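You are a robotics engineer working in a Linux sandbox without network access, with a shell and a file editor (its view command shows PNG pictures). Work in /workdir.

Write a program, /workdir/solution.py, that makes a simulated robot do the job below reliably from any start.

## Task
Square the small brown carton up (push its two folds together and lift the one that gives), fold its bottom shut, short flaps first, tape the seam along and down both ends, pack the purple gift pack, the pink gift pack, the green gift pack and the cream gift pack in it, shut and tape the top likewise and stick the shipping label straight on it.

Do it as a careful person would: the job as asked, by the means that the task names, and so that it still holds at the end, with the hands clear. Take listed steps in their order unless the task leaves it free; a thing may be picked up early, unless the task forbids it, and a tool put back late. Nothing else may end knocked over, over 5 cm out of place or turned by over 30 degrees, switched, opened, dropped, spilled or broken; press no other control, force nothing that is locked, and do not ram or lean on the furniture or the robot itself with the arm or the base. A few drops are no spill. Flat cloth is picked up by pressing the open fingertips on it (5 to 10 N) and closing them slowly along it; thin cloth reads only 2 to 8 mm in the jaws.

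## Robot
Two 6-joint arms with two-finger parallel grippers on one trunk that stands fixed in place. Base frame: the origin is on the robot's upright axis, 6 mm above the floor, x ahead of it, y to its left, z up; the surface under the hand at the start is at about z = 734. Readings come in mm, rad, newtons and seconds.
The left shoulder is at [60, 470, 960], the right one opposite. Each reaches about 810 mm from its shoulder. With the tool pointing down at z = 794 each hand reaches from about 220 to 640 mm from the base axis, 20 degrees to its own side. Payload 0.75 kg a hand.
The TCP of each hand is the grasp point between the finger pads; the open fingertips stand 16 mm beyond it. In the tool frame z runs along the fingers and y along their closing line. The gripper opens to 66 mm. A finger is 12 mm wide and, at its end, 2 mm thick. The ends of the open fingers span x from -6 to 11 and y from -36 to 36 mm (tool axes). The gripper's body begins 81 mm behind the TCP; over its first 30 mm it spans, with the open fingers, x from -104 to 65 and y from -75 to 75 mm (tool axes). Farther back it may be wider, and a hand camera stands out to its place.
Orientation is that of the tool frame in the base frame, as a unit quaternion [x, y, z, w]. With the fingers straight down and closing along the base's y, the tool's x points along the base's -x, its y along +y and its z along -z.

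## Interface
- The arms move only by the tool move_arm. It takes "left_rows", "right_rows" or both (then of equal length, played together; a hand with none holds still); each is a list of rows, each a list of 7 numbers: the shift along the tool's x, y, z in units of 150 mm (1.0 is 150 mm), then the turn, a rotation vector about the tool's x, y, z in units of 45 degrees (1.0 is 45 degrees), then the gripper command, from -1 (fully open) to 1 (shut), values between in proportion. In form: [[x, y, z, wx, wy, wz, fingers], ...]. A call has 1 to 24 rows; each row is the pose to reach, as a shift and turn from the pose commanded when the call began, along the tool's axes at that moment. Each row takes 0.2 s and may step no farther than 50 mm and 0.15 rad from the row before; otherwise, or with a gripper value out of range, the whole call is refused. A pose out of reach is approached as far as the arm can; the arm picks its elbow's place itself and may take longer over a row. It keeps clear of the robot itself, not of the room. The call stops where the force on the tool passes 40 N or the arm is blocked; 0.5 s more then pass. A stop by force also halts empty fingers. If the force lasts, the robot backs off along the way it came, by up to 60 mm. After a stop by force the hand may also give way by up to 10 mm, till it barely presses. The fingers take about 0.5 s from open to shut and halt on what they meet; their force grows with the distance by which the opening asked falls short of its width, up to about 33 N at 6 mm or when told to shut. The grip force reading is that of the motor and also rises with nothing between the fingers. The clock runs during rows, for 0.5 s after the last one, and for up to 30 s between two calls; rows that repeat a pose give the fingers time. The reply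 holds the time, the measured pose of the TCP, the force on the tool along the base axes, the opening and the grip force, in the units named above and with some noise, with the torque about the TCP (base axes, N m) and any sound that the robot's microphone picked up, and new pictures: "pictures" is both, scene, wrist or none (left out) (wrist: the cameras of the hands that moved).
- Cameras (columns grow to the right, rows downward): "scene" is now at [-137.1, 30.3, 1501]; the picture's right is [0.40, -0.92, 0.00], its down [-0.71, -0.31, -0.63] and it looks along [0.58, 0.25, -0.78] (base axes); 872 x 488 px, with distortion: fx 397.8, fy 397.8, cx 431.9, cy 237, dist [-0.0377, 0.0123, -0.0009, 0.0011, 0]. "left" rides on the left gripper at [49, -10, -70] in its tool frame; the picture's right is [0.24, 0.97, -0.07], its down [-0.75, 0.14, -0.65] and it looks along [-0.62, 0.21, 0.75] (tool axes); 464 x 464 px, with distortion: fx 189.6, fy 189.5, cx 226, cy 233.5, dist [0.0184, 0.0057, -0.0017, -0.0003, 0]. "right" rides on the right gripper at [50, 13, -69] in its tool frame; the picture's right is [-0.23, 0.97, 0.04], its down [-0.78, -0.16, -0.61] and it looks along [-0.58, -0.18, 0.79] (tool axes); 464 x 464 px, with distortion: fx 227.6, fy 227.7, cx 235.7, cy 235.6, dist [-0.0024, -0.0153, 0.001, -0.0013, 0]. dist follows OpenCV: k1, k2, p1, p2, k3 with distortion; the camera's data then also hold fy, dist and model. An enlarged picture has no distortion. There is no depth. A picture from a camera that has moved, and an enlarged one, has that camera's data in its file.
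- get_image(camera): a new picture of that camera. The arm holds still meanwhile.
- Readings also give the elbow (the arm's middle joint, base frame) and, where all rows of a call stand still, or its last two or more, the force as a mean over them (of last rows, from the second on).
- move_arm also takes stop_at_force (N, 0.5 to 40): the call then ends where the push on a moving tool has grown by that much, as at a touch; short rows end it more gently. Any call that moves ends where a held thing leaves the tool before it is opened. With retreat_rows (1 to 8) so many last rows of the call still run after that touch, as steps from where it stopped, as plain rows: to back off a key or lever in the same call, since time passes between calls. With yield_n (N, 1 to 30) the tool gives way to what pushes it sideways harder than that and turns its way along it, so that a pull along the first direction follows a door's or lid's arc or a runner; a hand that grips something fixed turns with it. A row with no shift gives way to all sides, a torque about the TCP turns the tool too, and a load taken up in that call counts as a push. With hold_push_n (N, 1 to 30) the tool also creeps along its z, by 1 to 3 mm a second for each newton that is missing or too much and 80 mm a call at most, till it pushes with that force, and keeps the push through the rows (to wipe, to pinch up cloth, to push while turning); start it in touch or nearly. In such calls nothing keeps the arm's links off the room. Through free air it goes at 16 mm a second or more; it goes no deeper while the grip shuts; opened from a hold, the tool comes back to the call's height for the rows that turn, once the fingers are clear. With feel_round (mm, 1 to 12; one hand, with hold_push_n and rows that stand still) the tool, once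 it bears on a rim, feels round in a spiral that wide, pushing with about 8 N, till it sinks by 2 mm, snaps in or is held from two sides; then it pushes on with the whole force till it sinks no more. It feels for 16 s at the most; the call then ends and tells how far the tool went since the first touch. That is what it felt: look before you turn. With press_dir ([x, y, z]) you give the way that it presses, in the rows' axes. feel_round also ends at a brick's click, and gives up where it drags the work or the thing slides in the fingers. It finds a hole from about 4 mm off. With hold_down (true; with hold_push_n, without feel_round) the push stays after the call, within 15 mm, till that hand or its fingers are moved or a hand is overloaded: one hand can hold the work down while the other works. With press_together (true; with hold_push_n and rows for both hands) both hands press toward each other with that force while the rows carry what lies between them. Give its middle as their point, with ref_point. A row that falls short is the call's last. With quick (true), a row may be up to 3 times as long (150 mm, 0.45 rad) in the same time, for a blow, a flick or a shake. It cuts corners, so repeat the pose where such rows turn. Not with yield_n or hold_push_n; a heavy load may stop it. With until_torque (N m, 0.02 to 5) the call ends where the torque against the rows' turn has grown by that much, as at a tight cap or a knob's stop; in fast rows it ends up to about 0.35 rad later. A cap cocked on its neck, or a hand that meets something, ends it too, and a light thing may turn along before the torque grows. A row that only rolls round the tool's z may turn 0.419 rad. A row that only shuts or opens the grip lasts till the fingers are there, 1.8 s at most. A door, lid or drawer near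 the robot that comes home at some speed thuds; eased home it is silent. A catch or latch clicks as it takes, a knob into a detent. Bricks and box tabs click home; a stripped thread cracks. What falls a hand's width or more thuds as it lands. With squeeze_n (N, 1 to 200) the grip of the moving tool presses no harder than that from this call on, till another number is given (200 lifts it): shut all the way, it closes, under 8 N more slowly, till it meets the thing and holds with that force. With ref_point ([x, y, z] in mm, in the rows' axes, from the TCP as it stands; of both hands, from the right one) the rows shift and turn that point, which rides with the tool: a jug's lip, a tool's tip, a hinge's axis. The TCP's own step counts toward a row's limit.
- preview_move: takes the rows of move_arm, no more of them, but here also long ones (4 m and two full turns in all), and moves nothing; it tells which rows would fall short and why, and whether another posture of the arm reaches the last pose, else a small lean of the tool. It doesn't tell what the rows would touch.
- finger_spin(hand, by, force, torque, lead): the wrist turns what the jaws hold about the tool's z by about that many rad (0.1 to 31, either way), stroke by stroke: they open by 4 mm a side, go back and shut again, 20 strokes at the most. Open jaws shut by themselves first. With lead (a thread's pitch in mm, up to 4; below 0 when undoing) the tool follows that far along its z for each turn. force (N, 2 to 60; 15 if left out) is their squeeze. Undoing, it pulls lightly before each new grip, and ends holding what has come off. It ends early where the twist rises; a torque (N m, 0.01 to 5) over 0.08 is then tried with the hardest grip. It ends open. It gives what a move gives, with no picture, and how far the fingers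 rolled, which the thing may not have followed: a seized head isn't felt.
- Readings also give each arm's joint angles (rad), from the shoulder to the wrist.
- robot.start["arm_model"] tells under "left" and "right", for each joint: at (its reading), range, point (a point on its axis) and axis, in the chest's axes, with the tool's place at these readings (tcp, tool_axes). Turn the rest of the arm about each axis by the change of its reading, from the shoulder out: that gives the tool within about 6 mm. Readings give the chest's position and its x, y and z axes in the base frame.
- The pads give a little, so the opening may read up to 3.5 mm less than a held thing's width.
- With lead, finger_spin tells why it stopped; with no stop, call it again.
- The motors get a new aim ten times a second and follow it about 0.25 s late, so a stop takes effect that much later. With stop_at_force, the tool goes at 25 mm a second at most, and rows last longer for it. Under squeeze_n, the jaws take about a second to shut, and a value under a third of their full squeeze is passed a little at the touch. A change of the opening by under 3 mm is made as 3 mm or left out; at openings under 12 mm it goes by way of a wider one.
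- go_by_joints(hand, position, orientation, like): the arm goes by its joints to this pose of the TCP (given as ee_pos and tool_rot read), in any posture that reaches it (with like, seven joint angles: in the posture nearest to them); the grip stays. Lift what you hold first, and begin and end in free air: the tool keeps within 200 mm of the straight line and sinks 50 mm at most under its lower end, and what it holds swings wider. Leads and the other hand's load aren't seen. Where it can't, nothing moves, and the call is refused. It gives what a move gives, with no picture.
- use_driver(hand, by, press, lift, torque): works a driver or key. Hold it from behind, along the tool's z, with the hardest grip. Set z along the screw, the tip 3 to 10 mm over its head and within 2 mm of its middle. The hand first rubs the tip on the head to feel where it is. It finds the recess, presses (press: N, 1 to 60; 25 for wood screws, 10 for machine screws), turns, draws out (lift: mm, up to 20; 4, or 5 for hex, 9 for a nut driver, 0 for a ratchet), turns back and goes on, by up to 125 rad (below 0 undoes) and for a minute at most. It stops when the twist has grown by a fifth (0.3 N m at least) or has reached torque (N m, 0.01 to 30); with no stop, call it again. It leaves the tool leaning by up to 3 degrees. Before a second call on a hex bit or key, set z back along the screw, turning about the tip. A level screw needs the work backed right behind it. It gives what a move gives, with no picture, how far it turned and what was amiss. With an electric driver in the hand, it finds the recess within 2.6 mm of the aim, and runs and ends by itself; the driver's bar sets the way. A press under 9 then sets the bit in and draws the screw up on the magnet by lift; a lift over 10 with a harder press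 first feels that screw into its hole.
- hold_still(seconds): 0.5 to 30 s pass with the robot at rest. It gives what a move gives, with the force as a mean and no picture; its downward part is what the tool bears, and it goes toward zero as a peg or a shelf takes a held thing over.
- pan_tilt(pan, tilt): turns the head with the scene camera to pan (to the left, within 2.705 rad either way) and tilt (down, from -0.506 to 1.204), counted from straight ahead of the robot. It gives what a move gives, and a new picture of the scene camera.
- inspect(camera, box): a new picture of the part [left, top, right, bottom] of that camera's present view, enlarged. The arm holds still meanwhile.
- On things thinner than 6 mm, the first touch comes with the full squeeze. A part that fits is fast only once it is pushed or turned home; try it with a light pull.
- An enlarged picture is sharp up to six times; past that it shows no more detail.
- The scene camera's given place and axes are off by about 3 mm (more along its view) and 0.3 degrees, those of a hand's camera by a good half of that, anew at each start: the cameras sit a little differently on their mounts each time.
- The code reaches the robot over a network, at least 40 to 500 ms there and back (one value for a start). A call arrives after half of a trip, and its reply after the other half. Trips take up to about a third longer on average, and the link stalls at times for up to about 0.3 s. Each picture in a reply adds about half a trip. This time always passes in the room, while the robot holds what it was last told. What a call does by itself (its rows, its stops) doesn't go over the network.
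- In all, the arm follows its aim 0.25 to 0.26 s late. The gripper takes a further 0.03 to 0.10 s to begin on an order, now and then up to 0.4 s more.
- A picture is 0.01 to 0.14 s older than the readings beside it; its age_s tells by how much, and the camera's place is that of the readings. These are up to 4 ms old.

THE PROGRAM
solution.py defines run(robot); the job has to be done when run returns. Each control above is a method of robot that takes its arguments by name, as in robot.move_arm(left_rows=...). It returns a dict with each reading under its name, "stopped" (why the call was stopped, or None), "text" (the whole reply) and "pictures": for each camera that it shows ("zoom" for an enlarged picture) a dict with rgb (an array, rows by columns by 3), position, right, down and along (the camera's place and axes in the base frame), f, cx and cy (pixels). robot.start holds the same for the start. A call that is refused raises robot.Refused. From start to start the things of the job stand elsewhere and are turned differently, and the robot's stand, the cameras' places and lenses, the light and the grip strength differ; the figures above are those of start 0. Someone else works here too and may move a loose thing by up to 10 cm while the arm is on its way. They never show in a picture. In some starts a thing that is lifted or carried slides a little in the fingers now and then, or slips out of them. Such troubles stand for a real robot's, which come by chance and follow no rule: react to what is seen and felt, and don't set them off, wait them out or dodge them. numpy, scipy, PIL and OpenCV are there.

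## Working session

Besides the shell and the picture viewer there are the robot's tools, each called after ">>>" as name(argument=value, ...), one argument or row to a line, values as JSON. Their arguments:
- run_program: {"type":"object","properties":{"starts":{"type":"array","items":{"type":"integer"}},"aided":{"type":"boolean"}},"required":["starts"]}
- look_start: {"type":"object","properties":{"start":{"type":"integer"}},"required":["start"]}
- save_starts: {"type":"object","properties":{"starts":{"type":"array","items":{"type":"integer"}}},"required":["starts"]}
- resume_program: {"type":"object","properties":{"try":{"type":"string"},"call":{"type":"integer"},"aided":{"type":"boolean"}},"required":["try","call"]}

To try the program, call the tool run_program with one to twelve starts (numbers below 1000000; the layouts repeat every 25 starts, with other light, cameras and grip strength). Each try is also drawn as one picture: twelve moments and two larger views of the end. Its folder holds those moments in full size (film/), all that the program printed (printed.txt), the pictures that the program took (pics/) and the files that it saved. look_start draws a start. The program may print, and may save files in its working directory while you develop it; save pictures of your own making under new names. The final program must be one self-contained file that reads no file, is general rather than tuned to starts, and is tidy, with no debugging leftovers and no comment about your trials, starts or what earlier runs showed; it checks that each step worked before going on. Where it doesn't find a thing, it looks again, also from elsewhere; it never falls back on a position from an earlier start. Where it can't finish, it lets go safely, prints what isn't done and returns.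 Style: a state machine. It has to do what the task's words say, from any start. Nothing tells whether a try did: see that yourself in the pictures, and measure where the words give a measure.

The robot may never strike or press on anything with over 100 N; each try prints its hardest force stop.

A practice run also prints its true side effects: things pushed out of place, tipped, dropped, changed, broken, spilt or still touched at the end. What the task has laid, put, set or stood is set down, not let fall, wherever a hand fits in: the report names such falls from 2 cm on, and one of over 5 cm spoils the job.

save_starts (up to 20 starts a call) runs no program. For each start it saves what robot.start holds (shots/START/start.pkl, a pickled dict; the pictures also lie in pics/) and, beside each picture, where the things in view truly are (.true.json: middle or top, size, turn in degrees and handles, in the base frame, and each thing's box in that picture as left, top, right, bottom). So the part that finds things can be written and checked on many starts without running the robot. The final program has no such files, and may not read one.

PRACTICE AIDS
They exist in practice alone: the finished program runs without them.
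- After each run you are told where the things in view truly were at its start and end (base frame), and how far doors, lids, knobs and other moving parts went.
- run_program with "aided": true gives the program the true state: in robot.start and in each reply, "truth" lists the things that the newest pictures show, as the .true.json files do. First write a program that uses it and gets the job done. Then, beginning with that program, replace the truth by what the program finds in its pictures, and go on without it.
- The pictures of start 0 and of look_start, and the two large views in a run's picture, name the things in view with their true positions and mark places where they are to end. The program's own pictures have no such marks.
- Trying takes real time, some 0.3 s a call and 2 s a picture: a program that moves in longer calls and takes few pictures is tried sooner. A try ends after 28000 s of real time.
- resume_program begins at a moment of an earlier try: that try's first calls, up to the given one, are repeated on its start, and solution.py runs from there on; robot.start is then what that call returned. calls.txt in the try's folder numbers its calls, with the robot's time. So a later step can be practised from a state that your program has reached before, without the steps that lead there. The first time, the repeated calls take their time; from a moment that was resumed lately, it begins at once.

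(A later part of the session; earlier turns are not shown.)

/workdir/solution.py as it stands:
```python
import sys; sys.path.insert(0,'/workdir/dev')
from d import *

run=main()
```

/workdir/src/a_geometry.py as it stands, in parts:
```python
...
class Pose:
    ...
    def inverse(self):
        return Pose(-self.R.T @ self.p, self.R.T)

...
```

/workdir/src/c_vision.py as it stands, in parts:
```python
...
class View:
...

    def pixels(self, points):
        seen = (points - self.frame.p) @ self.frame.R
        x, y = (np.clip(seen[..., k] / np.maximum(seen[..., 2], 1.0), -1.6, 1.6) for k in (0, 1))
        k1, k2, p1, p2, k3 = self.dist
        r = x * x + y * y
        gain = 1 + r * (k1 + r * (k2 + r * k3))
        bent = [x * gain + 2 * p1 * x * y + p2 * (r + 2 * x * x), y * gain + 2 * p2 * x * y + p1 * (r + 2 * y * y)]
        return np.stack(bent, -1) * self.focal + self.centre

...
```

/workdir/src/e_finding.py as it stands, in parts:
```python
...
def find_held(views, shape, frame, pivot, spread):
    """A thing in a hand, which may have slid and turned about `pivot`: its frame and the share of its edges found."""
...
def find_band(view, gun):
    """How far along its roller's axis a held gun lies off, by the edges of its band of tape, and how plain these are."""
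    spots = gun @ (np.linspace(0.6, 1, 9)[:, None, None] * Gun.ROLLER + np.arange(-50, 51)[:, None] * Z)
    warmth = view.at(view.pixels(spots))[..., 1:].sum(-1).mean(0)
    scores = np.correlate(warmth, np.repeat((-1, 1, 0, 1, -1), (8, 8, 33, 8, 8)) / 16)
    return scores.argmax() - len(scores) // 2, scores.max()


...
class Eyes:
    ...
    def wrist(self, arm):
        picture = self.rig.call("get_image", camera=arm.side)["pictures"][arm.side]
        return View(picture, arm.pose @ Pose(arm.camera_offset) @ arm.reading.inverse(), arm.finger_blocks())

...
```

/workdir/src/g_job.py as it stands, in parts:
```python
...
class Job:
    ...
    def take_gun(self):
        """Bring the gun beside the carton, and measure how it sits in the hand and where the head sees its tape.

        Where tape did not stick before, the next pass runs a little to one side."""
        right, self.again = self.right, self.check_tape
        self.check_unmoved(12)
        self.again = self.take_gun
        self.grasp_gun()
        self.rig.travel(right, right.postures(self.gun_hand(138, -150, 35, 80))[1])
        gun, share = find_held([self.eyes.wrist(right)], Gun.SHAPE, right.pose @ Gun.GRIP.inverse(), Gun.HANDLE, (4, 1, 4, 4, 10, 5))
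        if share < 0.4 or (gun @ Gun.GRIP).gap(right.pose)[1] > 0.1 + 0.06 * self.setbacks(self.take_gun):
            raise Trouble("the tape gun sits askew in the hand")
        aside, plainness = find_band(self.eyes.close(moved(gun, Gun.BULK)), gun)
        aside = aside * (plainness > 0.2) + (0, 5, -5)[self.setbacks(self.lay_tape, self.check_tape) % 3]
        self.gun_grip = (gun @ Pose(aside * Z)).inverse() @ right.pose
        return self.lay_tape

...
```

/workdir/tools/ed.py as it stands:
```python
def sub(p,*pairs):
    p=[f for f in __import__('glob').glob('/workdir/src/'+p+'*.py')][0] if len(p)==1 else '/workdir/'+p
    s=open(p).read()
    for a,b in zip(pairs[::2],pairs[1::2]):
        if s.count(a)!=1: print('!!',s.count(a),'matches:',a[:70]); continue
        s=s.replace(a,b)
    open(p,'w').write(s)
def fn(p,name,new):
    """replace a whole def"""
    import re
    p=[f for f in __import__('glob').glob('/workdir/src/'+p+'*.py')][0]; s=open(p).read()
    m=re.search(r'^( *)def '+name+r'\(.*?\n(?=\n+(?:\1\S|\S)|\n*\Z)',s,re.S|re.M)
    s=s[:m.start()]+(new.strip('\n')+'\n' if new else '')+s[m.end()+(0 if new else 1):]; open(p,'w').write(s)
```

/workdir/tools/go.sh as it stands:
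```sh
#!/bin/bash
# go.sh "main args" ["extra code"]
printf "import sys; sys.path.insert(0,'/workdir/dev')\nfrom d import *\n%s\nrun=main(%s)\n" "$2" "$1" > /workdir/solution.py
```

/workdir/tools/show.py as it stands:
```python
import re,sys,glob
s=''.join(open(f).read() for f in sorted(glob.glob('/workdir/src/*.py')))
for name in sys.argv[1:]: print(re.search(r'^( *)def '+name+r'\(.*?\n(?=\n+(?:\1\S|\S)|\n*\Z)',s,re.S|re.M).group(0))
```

View /workdir/v/a.png

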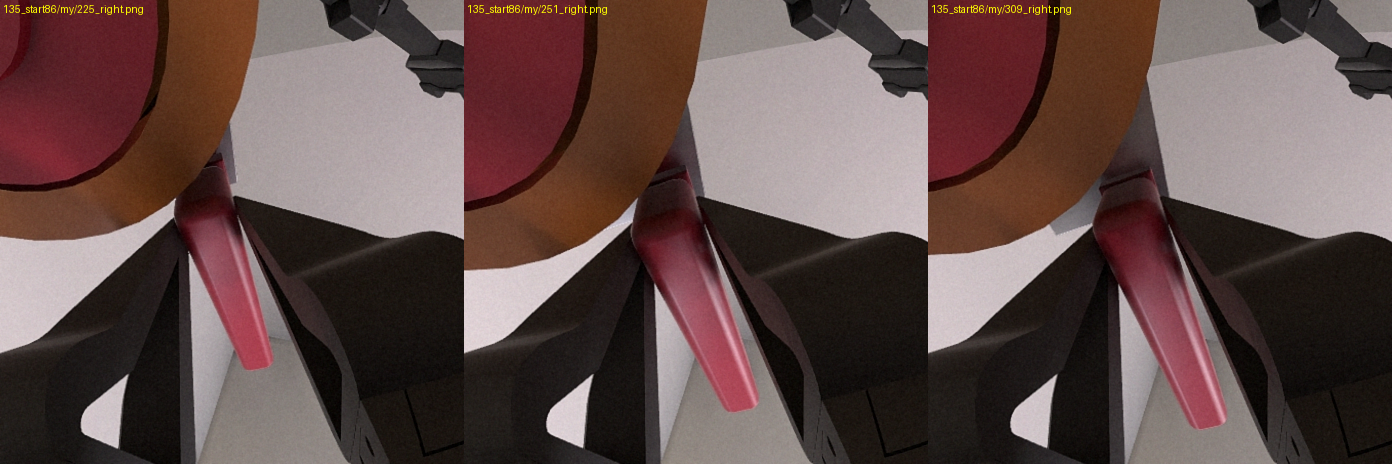

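```bash
cd /workdir/tools && python3 - <<'EOF'
from ed import *
sub('c','''    def pixels(self, points):
        seen =''','''    def unshaded(self):
        """This view with hues alone, without light and dark."""
        plain = copy.copy(self)
        plain.tones = self.tones * np.float32([0, 1, 1])
        return plain

    def pixels(self, points):
        seen =''')
sub('g','''        gun, share = find_held([self.eyes.wrist(right)], Gun.SHAPE, right.pose @ Gun.GRIP.inverse(), Gun.HANDLE, (4, 1, 4, 4, 10, 5))
''','''        view = self.eyes.wrist(right).unshaded()
        gun, share = find_held([view], Gun.SHAPE, right.pose @ Gun.GRIP.inverse(), Gun.HANDLE, (3, 1, 3, 1, 10, 1))
''')
sub('e','np.arange(-50, 51)[:, None] * Z','np.arange(-80, 81)[:, None] * Z')
EOF
cd /workdir; python3 tools/show.py flip_carton; grep -n "flip" runs/135_start67/out.txt | cut -c1-300; grep -h "robot's body" runs/13*/out.txt | cut -c1-200
```

```text
    def flip_carton(self):
        """Hold the carton between both hands' tips and roll it over. The right hand comes in askew, to clear the platform."""
        rig, bench = self.rig, self.bench
        self.slide_carton(self.BOTTOM_UP)
        carton, self.again = bench.carton, self.check_flipped
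        askew = 8 + 5 * self.setbacks(self.flip_carton)

        def tip(side, out, lift, roll, frame=carton.frame):
            ahead = turn(Z, askew * (side < 0 and roll == 0)) @ (-side * X * cos(10) - Z * sin(10))
            axes = turn(ahead, -side * (roll + 55)) @ aim(ahead, x=Z)
            return frame @ Pose.placing(TIP, (side * (89 + out), 0, lift - 27), axes)

        bulk = [tip(side, out, -28, 180, Pose()) @ self.left.points(0) for side in (1, -1) for out in (-10, 20)]
        bulk.append(lattice([box((-89, 89), (-124, 124), (-120, -120))]))
        there = bench.roomiest(carton.frame, [carton.frame.shifted(by) for by in grid(40, 50, 10)], np.concatenate(bulk))
        over = [(-17, 0, 0), *[(-17, 78, roll) for roll in range(0, 181, 45)], (-17, 30, 180, there), (-17, -31, 180, there)]
        rig.fingers(rig.arms, SHUT)
        for arm, way in self.both(tip, (50, 60, 0), *over).items():
            rig.begin(arm, way)
        rig.move(self.both(tip, (12, 0, 0)), mm=20)
        rig.settle({self.left: tip(1, 12, 0, 0), self.right: tip(-1, 12, 0, 0)}, 3)
        rig.move(self.both(tip, *over), mm=10, rad=0.1)
        bench.carton = replace(carton, frame=there)
        rig.move(self.both(tip, (15, -28, 180, there), (50, 100, 180, there)), mm=10)
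        return self.check_flipped

25:flip_carton: right hand out of reach, approached as far as the arm can: row 2 (row 2: the arm would meet the robot's body
28:@257 flip_carton F10 1s #258C0.67 [391,-25,878] yaw63.4 th88.7 [90,90,89,90]
29:check_flipped: the carton has not turned over
30:@274 check_flipped F0 1s #275C0.35 [387,-26,794] yaw63.5 th88.2 [7,-3,2,-3] #275C0.67 [391,-25,878] yaw63.4 th88.8 [90,91,89,89] #276C0.66 [392,-25,878] yaw63.4 th88.8 [90,91,89,89]
33:@276 flip_carton F38 1s #277C0.67 [392,-25,878] yaw63.4 th88.8 [90,91,89,89]
36:@291 check_flipped F9 1s #298C0.75 [397,-23,794] yaw61.0 th91.7 [-1,1,-2,1] #298C0.44 [395,-25,878] yaw61.4 th90.6 [90,91,88,89] #299C0.72 [397,-23,794] yaw61.0 th91.7 [-1,1,-2,1]
   #266 L691 !! right hand out of reach: row 2 (row 2: the arm would meet the robot's body; short by 4.0 mm and 0.0 rad)
flip_carton: right hand out of reach, approached as far as the arm can: row 2 (row 2: the arm would meet the robot's body
```

```bash
cd /workdir && python3 tools/dry2.py 3 2>&1 | tail -3 && tools/go.sh "" && cp -r src old/src_136
```

```text
3 360 at/[380,90,0]/:17 take_gun/r/swing: gz/tak/:0.59 gz/lay/:0.03 gz/put/:0.6 check_gun_back/r/swing: at/[395,-25,65]/:48 flip_carton/l/swing: flip_carton/r/swing: check_flipped/l/swing: check_flipped/r/swing: lay_tape/r/plat[615]:-17 lay_tape/r/plat[617]:-14 take_label/r/feed[869]:-36 lab/[20,0,-1]/:
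```

>>> run_program(
  starts=[88,89,90,91,92,93,94,95,96,97,98,99],
)

```text
start 88: the program ran to its end; ended at 1162 s after 524 calls; force stops 0; side effects: none; picture: runs/136_start88/film.png
truly, at the start (base frame, mm): purple gift pack middle [348.0, 325.0, 762.0], turned 85.0 degrees; small brown carton inside top [411.0, 99.0, 834.0], turned -99.0 degrees; pink gift pack middle [437.0, 370.0, 762.0], turned 85.0 degrees; green gift pack middle [584.0, 401.0, 762.0], turned 56.0 degrees; cream gift pack middle [263.0, 298.0, 762.0], turned 94.0 degrees; shipping label middle [607.0, -232.0, 821.0], turned -87.0 degrees; small brown carton back bottom flap middle [337.0, -61.0, 757.0], turned to 0.0 degrees (shut 90.0, open 0.0); small brown carton back wall middle [429.0, -75.0, 757.0], turned to 178.0 degrees (shut 90.0, open 0.0); small brown carton front bottom flap middle [362.0, 107.0, 747.0], turned to 0.0 degrees (shut 90.0, open 0.0); small brown carton left bottom flap middle [371.0, 141.0, 754.0], turned to 0.0 degrees (shut 90.0, open 0.0); small brown carton left wall middle [460.0, 127.0, 754.0], turned to 2.0 degrees (shut 90.0, open 0.0); small brown carton back top flap middle [522.0, -90.0, 757.0], turned to 0.0 degrees (shut 90.0, open 0.0); small brown carton front top flap middle [548.0, 78.0, 747.0], turned to 0.0 degrees (shut 90.0, open 0.0); small brown carton left top flap middle [549.0, 114.0, 754.0], turned to 0.0 degrees (shut 90.0, open 0.0); carton leaflet middle [707.0, 73.0, 878.0], turned -99.0 degrees; red tape gun middle [359.0, -353.0, 774.0], turned 20.0 degrees
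truly, at the end (base frame, mm): small brown carton middle [393.0, -1.0, 798.0], turned -176.0 degrees; purple gift pack middle [325.0, 78.0, 769.0], turned 95.0 degrees; small brown carton inside top [387.0, 86.0, 753.0], turned -176.0 degrees; pink gift pack middle [388.0, 87.0, 765.0], turned 95.0 degrees; green gift pack middle [313.0, 91.0, 801.0], turned 91.0 degrees; cream gift pack middle [380.0, 84.0, 798.0], turned 94.0 degrees; shipping label middle [384.0, 47.0, 851.0], turned -87.0 degrees; red tape gun middle [369.0, -354.0, 774.0], turned 18.0 degrees; white liner pad middle [442.0, -668.0, 759.0], turned -86.0 degrees; small brown carton back wall middle [379.0, 172.0, 798.0], turned to 90.8 degrees (shut 90.0, open 0.0); small brown carton back top flap middle [382.0, 129.0, 849.0], turned to 89.7 degrees (shut 90.0, open 0.0)
truly, parts that move: small brown carton back bottom flap turns from 90 (shut) to 0 (open) degrees: 0 at the start, -0.7 to 90.3 on the way, 90 at the end; small brown carton back wall turns from 90 (shut) to 0 (open) degrees: 178 at the start, 45.5 to 178 on the way, 90.8 at the end; small brown carton front bottom flap turns from 90 (shut) to 0 (open) degrees: 0 at the start, 0 to 90.4 on the way, 90 at the end; small brown carton left bottom flap turns from 90 (shut) to 0 (open) degrees: 0 at the start, -2.4 to 163.8 on the way, 89.7 at the end; small brown carton left wall turns from 90 (shut) to 0 (open) degrees: 2 at the start, 2 to 134.5 on the way, 89.2 at the end; small brown carton back top flap turns from 90 (shut) to 0 (open) degrees: 0 at the start, -48.4 to 89.8 on the way, 89.7 at the end; small brown carton front top flap turns from 90 (shut) to 0 (open) degrees: 0 at the start, -48.3 to 90.3 on the way, 90.1 at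 the end; small brown carton left top flap turns from 90 (shut) to 0 (open) degrees: 0 at the start, 0 to 159.4 on the way, 89.9 at the end

start 89: the program ran to its end; ended at 1143 s after 540 calls; force stops 0; side effects: none; picture: runs/136_start89/film.png
truly, at the start (base frame, mm): small brown carton middle [406.0, 126.0, 732.0], turned -86.0 degrees; purple gift pack middle [608.0, 158.0, 748.0], turned -85.0 degrees; small brown carton inside top [361.0, 123.0, 819.0], turned -86.0 degrees; pink gift pack middle [447.0, 391.0, 748.0], turned 97.0 degrees; green gift pack middle [364.0, 389.0, 748.0], turned 109.0 degrees; cream gift pack middle [295.0, 332.0, 748.0], turned 96.0 degrees; shipping label middle [665.0, -163.0, 806.0], turned -86.0 degrees; small brown carton back bottom flap middle [323.0, -50.0, 742.0], turned to 0.0 degrees (shut 90.0, open 0.0); small brown carton front bottom flap middle [312.0, 120.0, 732.0], turned to 0.0 degrees (shut 90.0, open 0.0); small brown carton left bottom flap middle [313.0, 155.0, 739.0], turned to 0.0 degrees (shut 90.0, open 0.0); small brown carton back wall middle [417.0, -44.0, 742.0], turned to 178.0 degrees (shut 90.0, open 0.0); small brown carton left wall middle [403.0, 161.0, 739.0], turned to 2.0 degrees (shut 90.0, open 0.0); small brown carton back top flap middle [510.0, -38.0, 742.0], turned to 0.0 degrees (shut 90.0, open 0.0); small brown carton front top flap middle [499.0, 132.0, 732.0], turned to 0.0 degrees (shut 90.0, open 0.0); small brown carton left top flap middle [493.0, 167.0, 739.0], turned to 0.0 degrees (shut 90.0, open 0.0); pink ribbon reel middle [639.0, 422.0, 742.0], turned -38.0 degrees
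truly, at the end (base frame, mm): small brown carton middle [395.0, 0.0, 783.0], turned -175.0 degrees; purple gift pack middle [325.0, 83.0, 756.0], turned -86.0 degrees; small brown carton inside top [388.0, 87.0, 738.0], turned -175.0 degrees; pink gift pack middle [391.0, 86.0, 752.0], turned 95.0 degrees; green gift pack middle [319.0, 78.0, 791.0], turned 96.0 degrees; cream gift pack middle [382.0, 86.0, 788.0], turned 95.0 degrees; shipping label middle [381.0, 51.0, 836.0], turned -85.0 degrees; red tape gun middle [468.0, -326.0, 760.0], turned 30.0 degrees; small brown carton back wall middle [379.0, 173.0, 783.0], turned to 90.7 degrees (shut 90.0, open 0.0); small brown carton back top flap middle [383.0, 130.0, 834.0], turned to 89.9 degrees (shut 90.0, open 0.0)
truly, parts that move: small brown carton back bottom flap turns from 90 (shut) to 0 (open) degrees: 0 at the start, 0 to 90.3 on the way, 90 at the end; small brown carton front bottom flap turns from 90 (shut) to 0 (open) degrees: 0 at the start, -0.1 to 90.4 on the way, 90 at the end; small brown carton left bottom flap turns from 90 (shut) to 0 (open) degrees: 0 at the start, -0.5 to 162.6 on the way, 89.7 at the end; small brown carton back wall turns from 90 (shut) to 0 (open) degrees: 178 at the start, 46.2 to 178 on the way, 90.7 at the end; small brown carton left wall turns from 90 (shut) to 0 (open) degrees: 2 at the start, 2 to 133.8 on the way, 89.3 at the end; small brown carton back top flap turns from 90 (shut) to 0 (open) degrees: 0 at the start, -48.3 to 90 on the way, 89.9 at the end; small brown carton front top flap turns from 90 (shut) to 0 (open) degrees: 0 at the start, -48.4 to 90.3 on the way, 90.1 at the end; small brown carton left top flap turns from 90 (shut) to 0 (open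) degrees: 0 at the start, 0 to 161.8 on the way, 89.8 at the end

start 90: the program ran to its end; ended at 1129 s after 514 calls; force stops 0; side effects: none; picture: runs/136_start90/film.png
truly, at the start (base frame, mm): small brown carton middle [358.0, 121.0, 746.0], turned -74.0 degrees; purple gift pack middle [467.0, 348.0, 762.0], turned -88.0 degrees; small brown carton inside top [315.0, 109.0, 833.0], turned -74.0 degrees; pink gift pack middle [383.0, 344.0, 762.0], turned -101.0 degrees; green gift pack middle [614.0, 408.0, 762.0], turned 155.0 degrees; cream gift pack middle [294.0, 364.0, 762.0], turned -88.0 degrees; shipping label middle [693.0, -161.0, 820.0], turned -90.0 degrees; small brown carton back bottom flap middle [315.0, -68.0, 756.0], turned to 0.0 degrees (shut 90.0, open 0.0); small brown carton front bottom flap middle [268.0, 95.0, 746.0], turned to 0.0 degrees (shut 90.0, open 0.0); small brown carton left bottom flap middle [262.0, 130.0, 753.0], turned to 0.0 degrees (shut 90.0, open 0.0); small brown carton back wall middle [405.0, -42.0, 756.0], turned to 178.0 degrees (shut 90.0, open 0.0); small brown carton left wall middle [349.0, 155.0, 753.0], turned to 2.0 degrees (shut 90.0, open 0.0); small brown carton back top flap middle [495.0, -16.0, 756.0], turned to 0.0 degrees (shut 90.0, open 0.0); small brown carton front top flap middle [449.0, 147.0, 746.0], turned to 0.0 degrees (shut 90.0, open 0.0); small brown carton left top flap middle [435.0, 180.0, 753.0], turned to 0.0 degrees (shut 90.0, open 0.0); red tape gun middle [467.0, -271.0, 774.0], turned 56.0 degrees
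truly, at the end (base frame, mm): small brown carton middle [396.0, -2.0, 797.0], turned -176.0 degrees; purple gift pack middle [326.0, 89.0, 769.0], turned -87.0 degrees; green gift pack middle [316.0, 86.0, 804.0], turned 95.0 degrees; cream gift pack middle [383.0, 84.0, 800.0], turned -86.0 degrees; shipping label middle [390.0, 49.0, 850.0], turned -87.0 degrees; red tape gun middle [470.0, -270.0, 774.0], turned 56.0 degrees; small brown carton back wall middle [382.0, 171.0, 797.0], turned to 90.6 degrees (shut 90.0, open 0.0); small brown carton back top flap middle [386.0, 128.0, 848.0], turned to 89.8 degrees (shut 90.0, open 0.0)
truly, parts that move: small brown carton back bottom flap turns from 90 (shut) to 0 (open) degrees: 0 at the start, 0 to 90.3 on the way, 90 at the end; small brown carton front bottom flap turns from 90 (shut) to 0 (open) degrees: 0 at the start, 0 to 90.3 on the way, 90 at the end; small brown carton left bottom flap turns from 90 (shut) to 0 (open) degrees: 0 at the start, -0.8 to 164.4 on the way, 89.7 at the end; small brown carton back wall turns from 90 (shut) to 0 (open) degrees: 178 at the start, 45.5 to 178 on the way, 90.6 at the end; small brown carton left wall turns from 90 (shut) to 0 (open) degrees: 2 at the start, 2 to 134.5 on the way, 89.4 at the end; small brown carton back top flap turns from 90 (shut) to 0 (open) degrees: 0 at the start, -49 to 89.9 on the way, 89.8 at the end; small brown carton front top flap turns from 90 (shut) to 0 (open) degrees: 0 at the start, -48.8 to 90.3 on the way, 90.1 at the end; small brown carton left top flap turns from 90 (shut) to 0 (open) degrees: 0 at the start, 0 to 159.4 on the way, 89.9 at the end

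start 91: the program ran to its end; ended at 1189 s after 507 calls; force stops 0; side effects: none; picture: runs/136_start91/film.png
truly, at the start (base frame, mm): small brown carton middle [443.0, 88.0, 743.0], turned -93.0 degrees; purple gift pack middle [422.0, 306.0, 758.0], turned -95.0 degrees; small brown carton inside top [399.0, 91.0, 829.0], turned -93.0 degrees; pink gift pack middle [647.0, 369.0, 758.0], turned -172.0 degrees; green gift pack middle [516.0, 298.0, 758.0], turned -92.0 degrees; cream gift pack middle [328.0, 316.0, 758.0], turned 94.0 degrees; shipping label middle [666.0, -230.0, 816.0], turned -93.0 degrees; small brown carton back bottom flap middle [340.0, -76.0, 753.0], turned to 0.0 degrees (shut 90.0, open 0.0); small brown carton back wall middle [434.0, -81.0, 753.0], turned to 178.0 degrees (shut 90.0, open 0.0); small brown carton front bottom flap middle [349.0, 93.0, 743.0], turned to 0.0 degrees (shut 90.0, open 0.0); small brown carton left bottom flap middle [355.0, 128.0, 750.0], turned to 0.0 degrees (shut 90.0, open 0.0); small brown carton left wall middle [445.0, 123.0, 750.0], turned to 2.0 degrees (shut 90.0, open 0.0); small brown carton back top flap middle [527.0, -87.0, 753.0], turned to 0.0 degrees (shut 90.0, open 0.0); small brown carton left top flap middle [535.0, 118.0, 750.0], turned to 0.0 degrees (shut 90.0, open 0.0); small brown carton front top flap middle [537.0, 83.0, 743.0], turned to 0.0 degrees (shut 90.0, open 0.0); gold ribbon reel middle [755.0, 450.0, 752.0], turned -105.0 degrees
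truly, at the end (base frame, mm): small brown carton middle [395.0, 3.0, 793.0], turned -174.0 degrees; purple gift pack middle [324.0, 82.0, 765.0], turned -84.0 degrees; green gift pack middle [317.0, 81.0, 799.0], turned -83.0 degrees; cream gift pack middle [383.0, 89.0, 796.0], turned 95.0 degrees; shipping label middle [386.0, 48.0, 846.0], turned -84.0 degrees; red tape gun middle [434.0, -362.0, 770.0], turned -41.0 degrees; small brown carton back wall middle [375.0, 176.0, 793.0], turned to 91.1 degrees (shut 90.0, open 0.0); small brown carton back top flap middle [379.0, 133.0, 844.0], turned to 90.0 degrees (shut 90.0, open 0.0)
truly, parts that move: small brown carton back bottom flap turns from 90 (shut) to 0 (open) degrees: 0 at the start, 0 to 90.3 on the way, 90 at the end; small brown carton back wall turns from 90 (shut) to 0 (open) degrees: 178 at the start, 45.4 to 178 on the way, 91.1 at the end; small brown carton front bottom flap turns from 90 (shut) to 0 (open) degrees: 0 at the start, 0 to 90.4 on the way, 90 at the end; small brown carton left bottom flap turns from 90 (shut) to 0 (open) degrees: 0 at the start, -1.2 to 161.8 on the way, 89.7 at the end; small brown carton left wall turns from 90 (shut) to 0 (open) degrees: 2 at the start, 2 to 134.6 on the way, 88.9 at the end; small brown carton back top flap turns from 90 (shut) to 0 (open) degrees: 0 at the start, -48.2 to 90.1 on the way, 90 at the end; small brown carton left top flap turns from 90 (shut) to 0 (open) degrees: 0 at the start, 0 to 161 on the way, 89.9 at the end; small brown carton front top flap turns from 90 (shut) to 0 (open) degrees: 0 at the start, -48.2 to 90.3 on the way, 90.1 at the end

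start 92: the program ran to its end; ended at 1281 s after 560 calls; force stops 0; side effects: none; picture: runs/136_start92/film.png
truly, at the start (base frame, mm): small brown carton middle [374.0, 85.0, 743.0], turned -96.0 degrees; purple gift pack middle [583.0, 94.0, 760.0], turned -70.0 degrees; small brown carton inside top [329.0, 90.0, 830.0], turned -96.0 degrees; pink gift pack middle [375.0, 318.0, 760.0], turned 69.0 degrees; green gift pack middle [561.0, 289.0, 760.0], turned -74.0 degrees; cream gift pack middle [454.0, 310.0, 760.0], turned -102.0 degrees; shipping label middle [578.0, -245.0, 817.0], turned -96.0 degrees; small brown carton back bottom flap middle [261.0, -74.0, 753.0], turned to 0.0 degrees (shut 90.0, open 0.0); small brown carton back wall middle [355.0, -84.0, 753.0], turned to 178.0 degrees (shut 90.0, open 0.0); small brown carton front bottom flap middle [280.0, 95.0, 743.0], turned to 0.0 degrees (shut 90.0, open 0.0); small brown carton left bottom flap middle [288.0, 130.0, 750.0], turned to 0.0 degrees (shut 90.0, open 0.0); small brown carton left wall middle [378.0, 120.0, 750.0], turned to 2.0 degrees (shut 90.0, open 0.0); small brown carton back top flap middle [448.0, -95.0, 753.0], turned to 0.0 degrees (shut 90.0, open 0.0); small brown carton left top flap middle [467.0, 110.0, 750.0], turned to 0.0 degrees (shut 90.0, open 0.0); small brown carton front top flap middle [467.0, 74.0, 743.0], turned to 0.0 degrees (shut 90.0, open 0.0); pink ribbon reel middle [720.0, 343.0, 753.0], turned -96.0 degrees
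truly, at the end (base frame, mm): small brown carton middle [392.0, -4.0, 794.0], turned -175.0 degrees; purple gift pack middle [321.0, 71.0, 767.0], turned -85.0 degrees; small brown carton inside top [385.0, 82.0, 749.0], turned -175.0 degrees; green gift pack middle [310.0, 68.0, 805.0], turned -84.0 degrees; cream gift pack middle [377.0, 77.0, 801.0], turned -85.0 degrees; shipping label middle [381.0, 45.0, 846.0], turned -86.0 degrees; red tape gun middle [357.0, -374.0, 770.0], turned 41.0 degrees; white liner pad middle [387.0, -687.0, 754.0], turned -90.0 degrees; small brown carton back wall middle [373.0, 168.0, 794.0], turned to 91.3 degrees (shut 90.0, open 0.0); small brown carton back top flap middle [377.0, 125.0, 844.0], turned to 90.1 degrees (shut 90.0, open 0.0)
truly, parts that move: small brown carton back bottom flap turns from 90 (shut) to 0 (open) degrees: 0 at the start, -0.5 to 90 on the way, 90 at the end; small brown carton back wall turns from 90 (shut) to 0 (open) degrees: 178 at the start, 47.9 to 178 on the way, 91.3 at the end; small brown carton front bottom flap turns from 90 (shut) to 0 (open) degrees: 0 at the start, 0 to 90.4 on the way, 90 at the end; small brown carton left bottom flap turns from 90 (shut) to 0 (open) degrees: 0 at the start, -1.7 to 160.9 on the way, 89.7 at the end; small brown carton left wall turns from 90 (shut) to 0 (open) degrees: 2 at the start, 2 to 132.1 on the way, 88.7 at the end; small brown carton back top flap turns from 90 (shut) to 0 (open) degrees: 0 at the start, -48.4 to 90.2 on the way, 90.1 at the end; small brown carton left top flap turns from 90 (shut) to 0 (open) degrees: 0 at the start, 0 to 161.1 on the way, 89.9 at the end; small brown carton front top flap turns from 90 (shut) to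 0 (open) degrees: 0 at the start, -49.1 to 90.3 on the way, 90.1 at the end

start 93: the program ran to its end; ended at 1021 s after 508 calls; force stops 0; side effects: none; picture: runs/136_start93/film.png
truly, at the start (base frame, mm): small brown carton middle [350.0, 104.0, 738.0], turned -88.0 degrees; purple gift pack middle [627.0, 331.0, 753.0], turned 89.0 degrees; small brown carton inside top [305.0, 102.0, 825.0], turned -88.0 degrees; pink gift pack middle [401.0, 341.0, 753.0], turned -84.0 degrees; green gift pack middle [285.0, 347.0, 753.0], turned 105.0 degrees; cream gift pack middle [469.0, 304.0, 753.0], turned 92.0 degrees; shipping label middle [607.0, -179.0, 812.0], turned -95.0 degrees; small brown carton back wall middle [357.0, -65.0, 748.0], turned to 178.0 degrees (shut 90.0, open 0.0); small brown carton back bottom flap middle [263.0, -69.0, 748.0], turned to 0.0 degrees (shut 90.0, open 0.0); small brown carton back top flap middle [451.0, -61.0, 748.0], turned to 0.0 degrees (shut 90.0, open 0.0); small brown carton left wall middle [348.0, 139.0, 745.0], turned to 2.0 degrees (shut 90.0, open 0.0); small brown carton front bottom flap middle [256.0, 100.0, 738.0], turned to 0.0 degrees (shut 90.0, open 0.0); small brown carton front top flap middle [443.0, 108.0, 738.0], turned to 0.0 degrees (shut 90.0, open 0.0); small brown carton left bottom flap middle [258.0, 135.0, 745.0], turned to 0.0 degrees (shut 90.0, open 0.0); small brown carton left top flap middle [438.0, 143.0, 745.0], turned to 0.0 degrees (shut 90.0, open 0.0); label feeder middle [633.0, -181.0, 774.0], turned -95.0 degrees
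truly, at the end (base frame, mm): small brown carton middle [392.0, 0.0, 789.0], turned -175.0 degrees; purple gift pack middle [324.0, 78.0, 760.0], turned 94.0 degrees; small brown carton inside top [384.0, 86.0, 744.0], turned -175.0 degrees; pink gift pack middle [387.0, 84.0, 757.0], turned -84.0 degrees; green gift pack middle [311.0, 76.0, 794.0], turned 96.0 degrees; cream gift pack middle [380.0, 82.0, 790.0], turned 95.0 degrees; shipping label middle [382.0, 50.0, 842.0], turned -85.0 degrees; red tape gun middle [419.0, -410.0, 766.0], turned -28.0 degrees; small brown carton back wall middle [375.0, 173.0, 789.0], turned to 90.6 degrees (shut 90.0, open 0.0); small brown carton back top flap middle [379.0, 130.0, 840.0], turned to 90.2 degrees (shut 90.0, open 0.0); white liner pad middle [489.0, -662.0, 750.0], turned -85.0 degrees
truly, parts that move: small brown carton back wall turns from 90 (shut) to 0 (open) degrees: 178 at the start, 46.3 to 178 on the way, 90.6 at the end; small brown carton back bottom flap turns from 90 (shut) to 0 (open) degrees: 0 at the start, 0 to 90.3 on the way, 90 at the end; small brown carton back top flap turns from 90 (shut) to 0 (open) degrees: 0 at the start, -48.7 to 90.3 on the way, 90.2 at the end; small brown carton left wall turns from 90 (shut) to 0 (open) degrees: 2 at the start, 2 to 133.7 on the way, 89.4 at the end; small brown carton front bottom flap turns from 90 (shut) to 0 (open) degrees: 0 at the start, 0 to 90.3 on the way, 90 at the end; small brown carton front top flap turns from 90 (shut) to 0 (open) degrees: 0 at the start, -47.1 to 90.3 on the way, 90.2 at the end; small brown carton left bottom flap turns from 90 (shut) to 0 (open) degrees: 0 at the start, -0.6 to 162.3 on the way, 89.7 at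 the end; small brown carton left top flap turns from 90 (shut) to 0 (open) degrees: 0 at the start, 0 to 160 on the way, 89.9 at the end

start 94: the program ran to its end; ended at 1101 s after 514 calls; force stops 4, the hardest at 40 N; side effects: order label is still touched; order carton right is still touched; order carton front top is still touched; picture: runs/136_start94/film.png
truly, at the start (base frame, mm): small brown carton middle [421.0, 93.0, 733.0], turned -104.0 degrees; purple gift pack middle [230.0, 465.0, 749.0], turned 85.0 degrees; small brown carton inside top [378.0, 104.0, 820.0], turned -104.0 degrees; pink gift pack middle [418.0, 347.0, 749.0], turned -101.0 degrees; green gift pack middle [541.0, 399.0, 749.0], turned 65.0 degrees; cream gift pack middle [325.0, 361.0, 749.0], turned 62.0 degrees; shipping label middle [589.0, -218.0, 806.0], turned -99.0 degrees; small brown carton back bottom flap middle [289.0, -48.0, 743.0], turned to 0.0 degrees (shut 90.0, open 0.0); small brown carton front bottom flap middle [330.0, 116.0, 733.0], turned to 0.0 degrees (shut 90.0, open 0.0); small brown carton left bottom flap middle [343.0, 149.0, 740.0], turned to 0.0 degrees (shut 90.0, open 0.0); small brown carton back wall middle [380.0, -71.0, 743.0], turned to 178.0 degrees (shut 90.0, open 0.0); small brown carton left wall middle [430.0, 127.0, 740.0], turned to 2.0 degrees (shut 90.0, open 0.0); small brown carton back top flap middle [471.0, -94.0, 743.0], turned to 0.0 degrees (shut 90.0, open 0.0); small brown carton front top flap middle [512.0, 70.0, 733.0], turned to 0.0 degrees (shut 90.0, open 0.0); small brown carton left top flap middle [517.0, 105.0, 740.0], turned to 0.0 degrees (shut 90.0, open 0.0); pink ribbon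 reel middle [665.0, 406.0, 742.0], turned -97.0 degrees
truly, at the end (base frame, mm): small brown carton middle [296.0, -83.0, 856.0], turned 179.0 degrees; purple gift pack middle [242.0, -12.0, 791.0], turned 89.0 degrees; small brown carton inside top [301.0, -23.0, 779.0], turned 179.0 degrees; pink gift pack middle [306.0, -14.0, 790.0], turned -91.0 degrees; green gift pack middle [227.0, 12.0, 818.0], turned 88.0 degrees; cream gift pack middle [294.0, 9.0, 818.0], turned 88.0 degrees; shipping label middle [299.0, -20.0, 889.0], turned -92.0 degrees; small brown carton front top flap middle [296.0, -23.0, 884.0], turned to 90.0 degrees (shut 90.0, open 0.0); small brown carton right top flap middle [218.0, 17.0, 858.0], turned to 89.7 degrees (shut 90.0, open 0.0); small brown carton back top flap middle [297.0, 57.0, 847.0], turned to 90.0 degrees (shut 90.0, open 0.0); small brown carton left top flap middle [375.0, 13.0, 866.0], turned to 89.7 degrees (shut 90.0, open 0.0); small brown carton right wall middle [176.0, -2.0, 814.0], turned to 89.0 degrees (shut 90.0, open 0.0); small brown carton back wall middle [300.0, 75.0, 784.0], turned to 91.0 degrees (shut 90.0, open 0.0); small brown carton back bottom flap middle [300.0, 14.0, 755.0], turned to 89.9 degrees (shut 90.0, open 0.0); small brown carton left bottom flap middle [378.0, -26.0, 781.0], turned to 89.7 degrees (shut 90.0, open 0.0); small brown carton left wall middle [420.0, -6.0, 825.0], turned to 89.0 degrees (shut 90.0, open 0.0)
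truly, parts that move: small brown carton back bottom flap turns from 90 (shut) to 0 (open) degrees: 0 at the start, 0 to 90.4 on the way, 89.9 at the end; small brown carton front bottom flap turns from 90 (shut) to 0 (open) degrees: 0 at the start, -0.6 to 90.4 on the way, 90 at the end; small brown carton left bottom flap turns from 90 (shut) to 0 (open) degrees: 0 at the start, -0.5 to 163.3 on the way, 89.7 at the end; small brown carton back wall turns from 90 (shut) to 0 (open) degrees: 178 at the start, 46.9 to 178 on the way, 91 at the end; small brown carton left wall turns from 90 (shut) to 0 (open) degrees: 2 at the start, 2 to 133.1 on the way, 89 at the end; small brown carton back top flap turns from 90 (shut) to 0 (open) degrees: 0 at the start, -35.6 to 90.1 on the way, 90 at the end; small brown carton front top flap turns from 90 (shut) to 0 (open) degrees: 0 at the start, -35.9 to 90.3 on the way, 90 at the end; small brown carton left top flap turns from 90 (shut) to 0 (open) degrees: 0 at the start, 0 to 160.9 on the way, 89.7 at the end

start 95: the program ran to its end; ended at 1158 s after 546 calls; force stops 0; side effects: none; picture: runs/136_start95/film.png
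truly, at the start (base frame, mm): small brown carton middle [340.0, 148.0, 747.0], turned -80.0 degrees; purple gift pack middle [333.0, 434.0, 765.0], turned -104.0 degrees; small brown carton inside top [296.0, 140.0, 834.0], turned -80.0 degrees; pink gift pack middle [414.0, 364.0, 765.0], turned -114.0 degrees; green gift pack middle [618.0, 129.0, 765.0], turned -80.0 degrees; cream gift pack middle [565.0, 380.0, 765.0], turned 86.0 degrees; shipping label middle [631.0, -194.0, 821.0], turned -81.0 degrees; small brown carton back wall middle [371.0, -19.0, 757.0], turned to 178.0 degrees (shut 90.0, open 0.0); small brown carton back bottom flap middle [278.0, -36.0, 757.0], turned to 0.0 degrees (shut 90.0, open 0.0); small brown carton back top flap middle [463.0, -2.0, 757.0], turned to 0.0 degrees (shut 90.0, open 0.0); small brown carton front bottom flap middle [248.0, 131.0, 747.0], turned to 0.0 degrees (shut 90.0, open 0.0); small brown carton left wall middle [334.0, 183.0, 754.0], turned to 2.0 degrees (shut 90.0, open 0.0); small brown carton front top flap middle [432.0, 165.0, 747.0], turned to 0.0 degrees (shut 90.0, open 0.0); small brown carton left bottom flap middle [245.0, 166.0, 754.0], turned to 0.0 degrees (shut 90.0, open 0.0); small brown carton left top flap middle [422.0, 199.0, 754.0], turned to 0.0 degrees (shut 90.0, open 0.0); red tape gun middle [378.0, -248.0, 775.0], turned 37.0 degrees
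truly, at the end (base frame, mm): small brown carton middle [391.0, -2.0, 798.0], turned -175.0 degrees; purple gift pack middle [324.0, 76.0, 772.0], turned -84.0 degrees; pink gift pack middle [386.0, 81.0, 768.0], turned -86.0 degrees; green gift pack middle [313.0, 77.0, 810.0], turned -85.0 degrees; cream gift pack middle [376.0, 86.0, 806.0], turned 93.0 degrees; shipping label middle [387.0, 46.0, 851.0], turned -85.0 degrees; white liner pad middle [438.0, -620.0, 760.0], turned -89.0 degrees; red tape gun middle [385.0, -245.0, 775.0], turned 36.0 degrees; small brown carton back wall middle [376.0, 171.0, 798.0], turned to 90.1 degrees (shut 90.0, open 0.0); small brown carton back top flap middle [380.0, 128.0, 849.0], turned to 89.5 degrees (shut 90.0, open 0.0); grey tray blank fourth wall middle [375.0, -760.0, 754.0], turned to 24.5 degrees (shut 90.0, open 0.0)
truly, parts that move: small brown carton back wall turns from 90 (shut) to 0 (open) degrees: 178 at the start, 45.7 to 178 on the way, 90.1 at the end; small brown carton back bottom flap turns from 90 (shut) to 0 (open) degrees: 0 at the start, 0 to 90.1 on the way, 90 at the end; small brown carton back top flap turns from 90 (shut) to 0 (open) degrees: 0 at the start, -48.5 to 89.6 on the way, 89.5 at the end; small brown carton front bottom flap turns from 90 (shut) to 0 (open) degrees: 0 at the start, 0 to 90.4 on the way, 90 at the end; small brown carton left wall turns from 90 (shut) to 0 (open) degrees: 2 at the start, 2 to 134.3 on the way, 89.9 at the end; small brown carton front top flap turns from 90 (shut) to 0 (open) degrees: 0 at the start, -48.3 to 90.3 on the way, 90.1 at the end; small brown carton left bottom flap turns from 90 (shut) to 0 (open) degrees: 0 at the start, -2.3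 to 161.6 on the way, 89.7 at the end; small brown carton left top flap turns from 90 (shut) to 0 (open) degrees: 0 at the start, 0 to 158.8 on the way, 89.9 at the end

start 96: the program ran to its end; ended at 1061 s after 537 calls; force stops 0; side effects: none; picture: runs/136_start96/film.png
truly, at the start (base frame, mm): small brown carton middle [380.0, 62.0, 751.0], turned -99.0 degrees; purple gift pack middle [361.0, 330.0, 767.0], turned -91.0 degrees; small brown carton inside top [336.0, 69.0, 837.0], turned -99.0 degrees; pink gift pack middle [522.0, 449.0, 767.0], turned -3.0 degrees; green gift pack middle [451.0, 282.0, 767.0], turned -98.0 degrees; cream gift pack middle [274.0, 310.0, 767.0], turned 102.0 degrees; shipping label middle [633.0, -248.0, 824.0], turned -92.0 degrees; small brown carton back wall middle [355.0, -106.0, 760.0], turned to 178.0 degrees (shut 90.0, open 0.0); small brown carton back bottom flap middle [262.0, -92.0, 760.0], turned to 0.0 degrees (shut 90.0, open 0.0); small brown carton left wall middle [386.0, 96.0, 758.0], turned to 2.0 degrees (shut 90.0, open 0.0); small brown carton front bottom flap middle [288.0, 76.0, 751.0], turned to 0.0 degrees (shut 90.0, open 0.0); small brown carton back top flap middle [447.0, -120.0, 760.0], turned to 0.0 degrees (shut 90.0, open 0.0); small brown carton left bottom flap middle [297.0, 110.0, 758.0], turned to 0.0 degrees (shut 90.0, open 0.0); small brown carton front top flap middle [473.0, 47.0, 751.0], turned to 0.0 degrees (shut 90.0, open 0.0); small brown carton left top flap middle [475.0, 83.0, 758.0], turned to 0.0 degrees (shut 90.0, open 0.0); carton leaflet middle [673.0, 73.0, 882.0], turned -95.0 degrees
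truly, at the end (base frame, mm): small brown carton middle [398.0, 0.0, 801.0], turned -174.0 degrees; purple gift pack middle [326.0, 78.0, 774.0], turned -86.0 degrees; pink gift pack middle [395.0, 85.0, 770.0], turned -83.0 degrees; green gift pack middle [319.0, 78.0, 810.0], turned -85.0 degrees; cream gift pack middle [384.0, 87.0, 806.0], turned 96.0 degrees; shipping label middle [390.0, 48.0, 854.0], turned -85.0 degrees; red tape gun middle [431.0, -403.0, 778.0], turned -10.0 degrees; small brown carton back wall middle [379.0, 173.0, 801.0], turned to 90.5 degrees (shut 90.0, open 0.0); white liner pad middle [431.0, -686.0, 762.0], turned -87.0 degrees; small brown carton back top flap middle [383.0, 130.0, 852.0], turned to 90.1 degrees (shut 90.0, open 0.0)
truly, parts that move: small brown carton back wall turns from 90 (shut) to 0 (open) degrees: 178 at the start, 46.2 to 178 on the way, 90.5 at the end; small brown carton back bottom flap turns from 90 (shut) to 0 (open) degrees: 0 at the start, 0 to 90.3 on the way, 90 at the end; small brown carton left wall turns from 90 (shut) to 0 (open) degrees: 2 at the start, 2 to 133.8 on the way, 89.5 at the end; small brown carton front bottom flap turns from 90 (shut) to 0 (open) degrees: 0 at the start, 0 to 90.4 on the way, 90 at the end; small brown carton back top flap turns from 90 (shut) to 0 (open) degrees: 0 at the start, -48.5 to 90.2 on the way, 90.1 at the end; small brown carton left bottom flap turns from 90 (shut) to 0 (open) degrees: 0 at the start, -1.4 to 163.2 on the way, 89.7 at the end; small brown carton front top flap turns from 90 (shut) to 0 (open) degrees: 0 at the start, -48.1 to 90.3 on the way, 90.1 at the end; small brown carton left top flap turns from 90 (shut) to 0 (open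) degrees: 0 at the start, 0 to 161.6 on the way, 89.9 at the end

start 97: the program ran to its end; ended at 1040 s after 505 calls; force stops 0; side effects: none; picture: runs/136_start97/film.png
truly, at the start (base frame, mm): small brown carton middle [383.0, 158.0, 746.0], turned -66.0 degrees; purple gift pack middle [550.0, 270.0, 763.0], turned 151.0 degrees; small brown carton inside top [343.0, 139.0, 833.0], turned -66.0 degrees; pink gift pack middle [266.0, 395.0, 763.0], turned 68.0 degrees; green gift pack middle [496.0, 435.0, 763.0], turned -84.0 degrees; cream gift pack middle [358.0, 465.0, 763.0], turned -69.0 degrees; shipping label middle [693.0, -152.0, 820.0], turned -75.0 degrees; small brown carton front bottom flap middle [298.0, 119.0, 746.0], turned to 0.0 degrees (shut 90.0, open 0.0); small brown carton left bottom flap middle [287.0, 153.0, 753.0], turned to 0.0 degrees (shut 90.0, open 0.0); small brown carton back bottom flap middle [368.0, -36.0, 756.0], turned to 0.0 degrees (shut 90.0, open 0.0); small brown carton left wall middle [369.0, 190.0, 753.0], turned to 2.0 degrees (shut 90.0, open 0.0); small brown carton back wall middle [453.0, 3.0, 756.0], turned to 178.0 degrees (shut 90.0, open 0.0); small brown carton front top flap middle [469.0, 196.0, 746.0], turned to 0.0 degrees (shut 90.0, open 0.0); small brown carton left top flap middle [451.0, 226.0, 753.0], turned to 0.0 degrees (shut 90.0, open 0.0); small brown carton back top flap middle [539.0, 41.0, 756.0], turned to 0.0 degrees (shut 90.0, open 0.0); pink ribbon reel middle [641.0, 513.0, 756.0], turned -71.0 degrees
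truly, at the end (base frame, mm): small brown carton middle [394.0, -2.0, 797.0], turned -175.0 degrees; purple gift pack middle [325.0, 82.0, 770.0], turned 92.0 degrees; small brown carton inside top [386.0, 85.0, 752.0], turned -175.0 degrees; green gift pack middle [316.0, 80.0, 806.0], turned -84.0 degrees; cream gift pack middle [384.0, 83.0, 803.0], turned -86.0 degrees; shipping label middle [387.0, 47.0, 850.0], turned -85.0 degrees; red tape gun middle [458.0, -322.0, 773.0], turned -20.0 degrees; small brown carton back wall middle [378.0, 171.0, 797.0], turned to 90.6 degrees (shut 90.0, open 0.0); small brown carton back top flap middle [381.0, 128.0, 847.0], turned to 90.1 degrees (shut 90.0, open 0.0)
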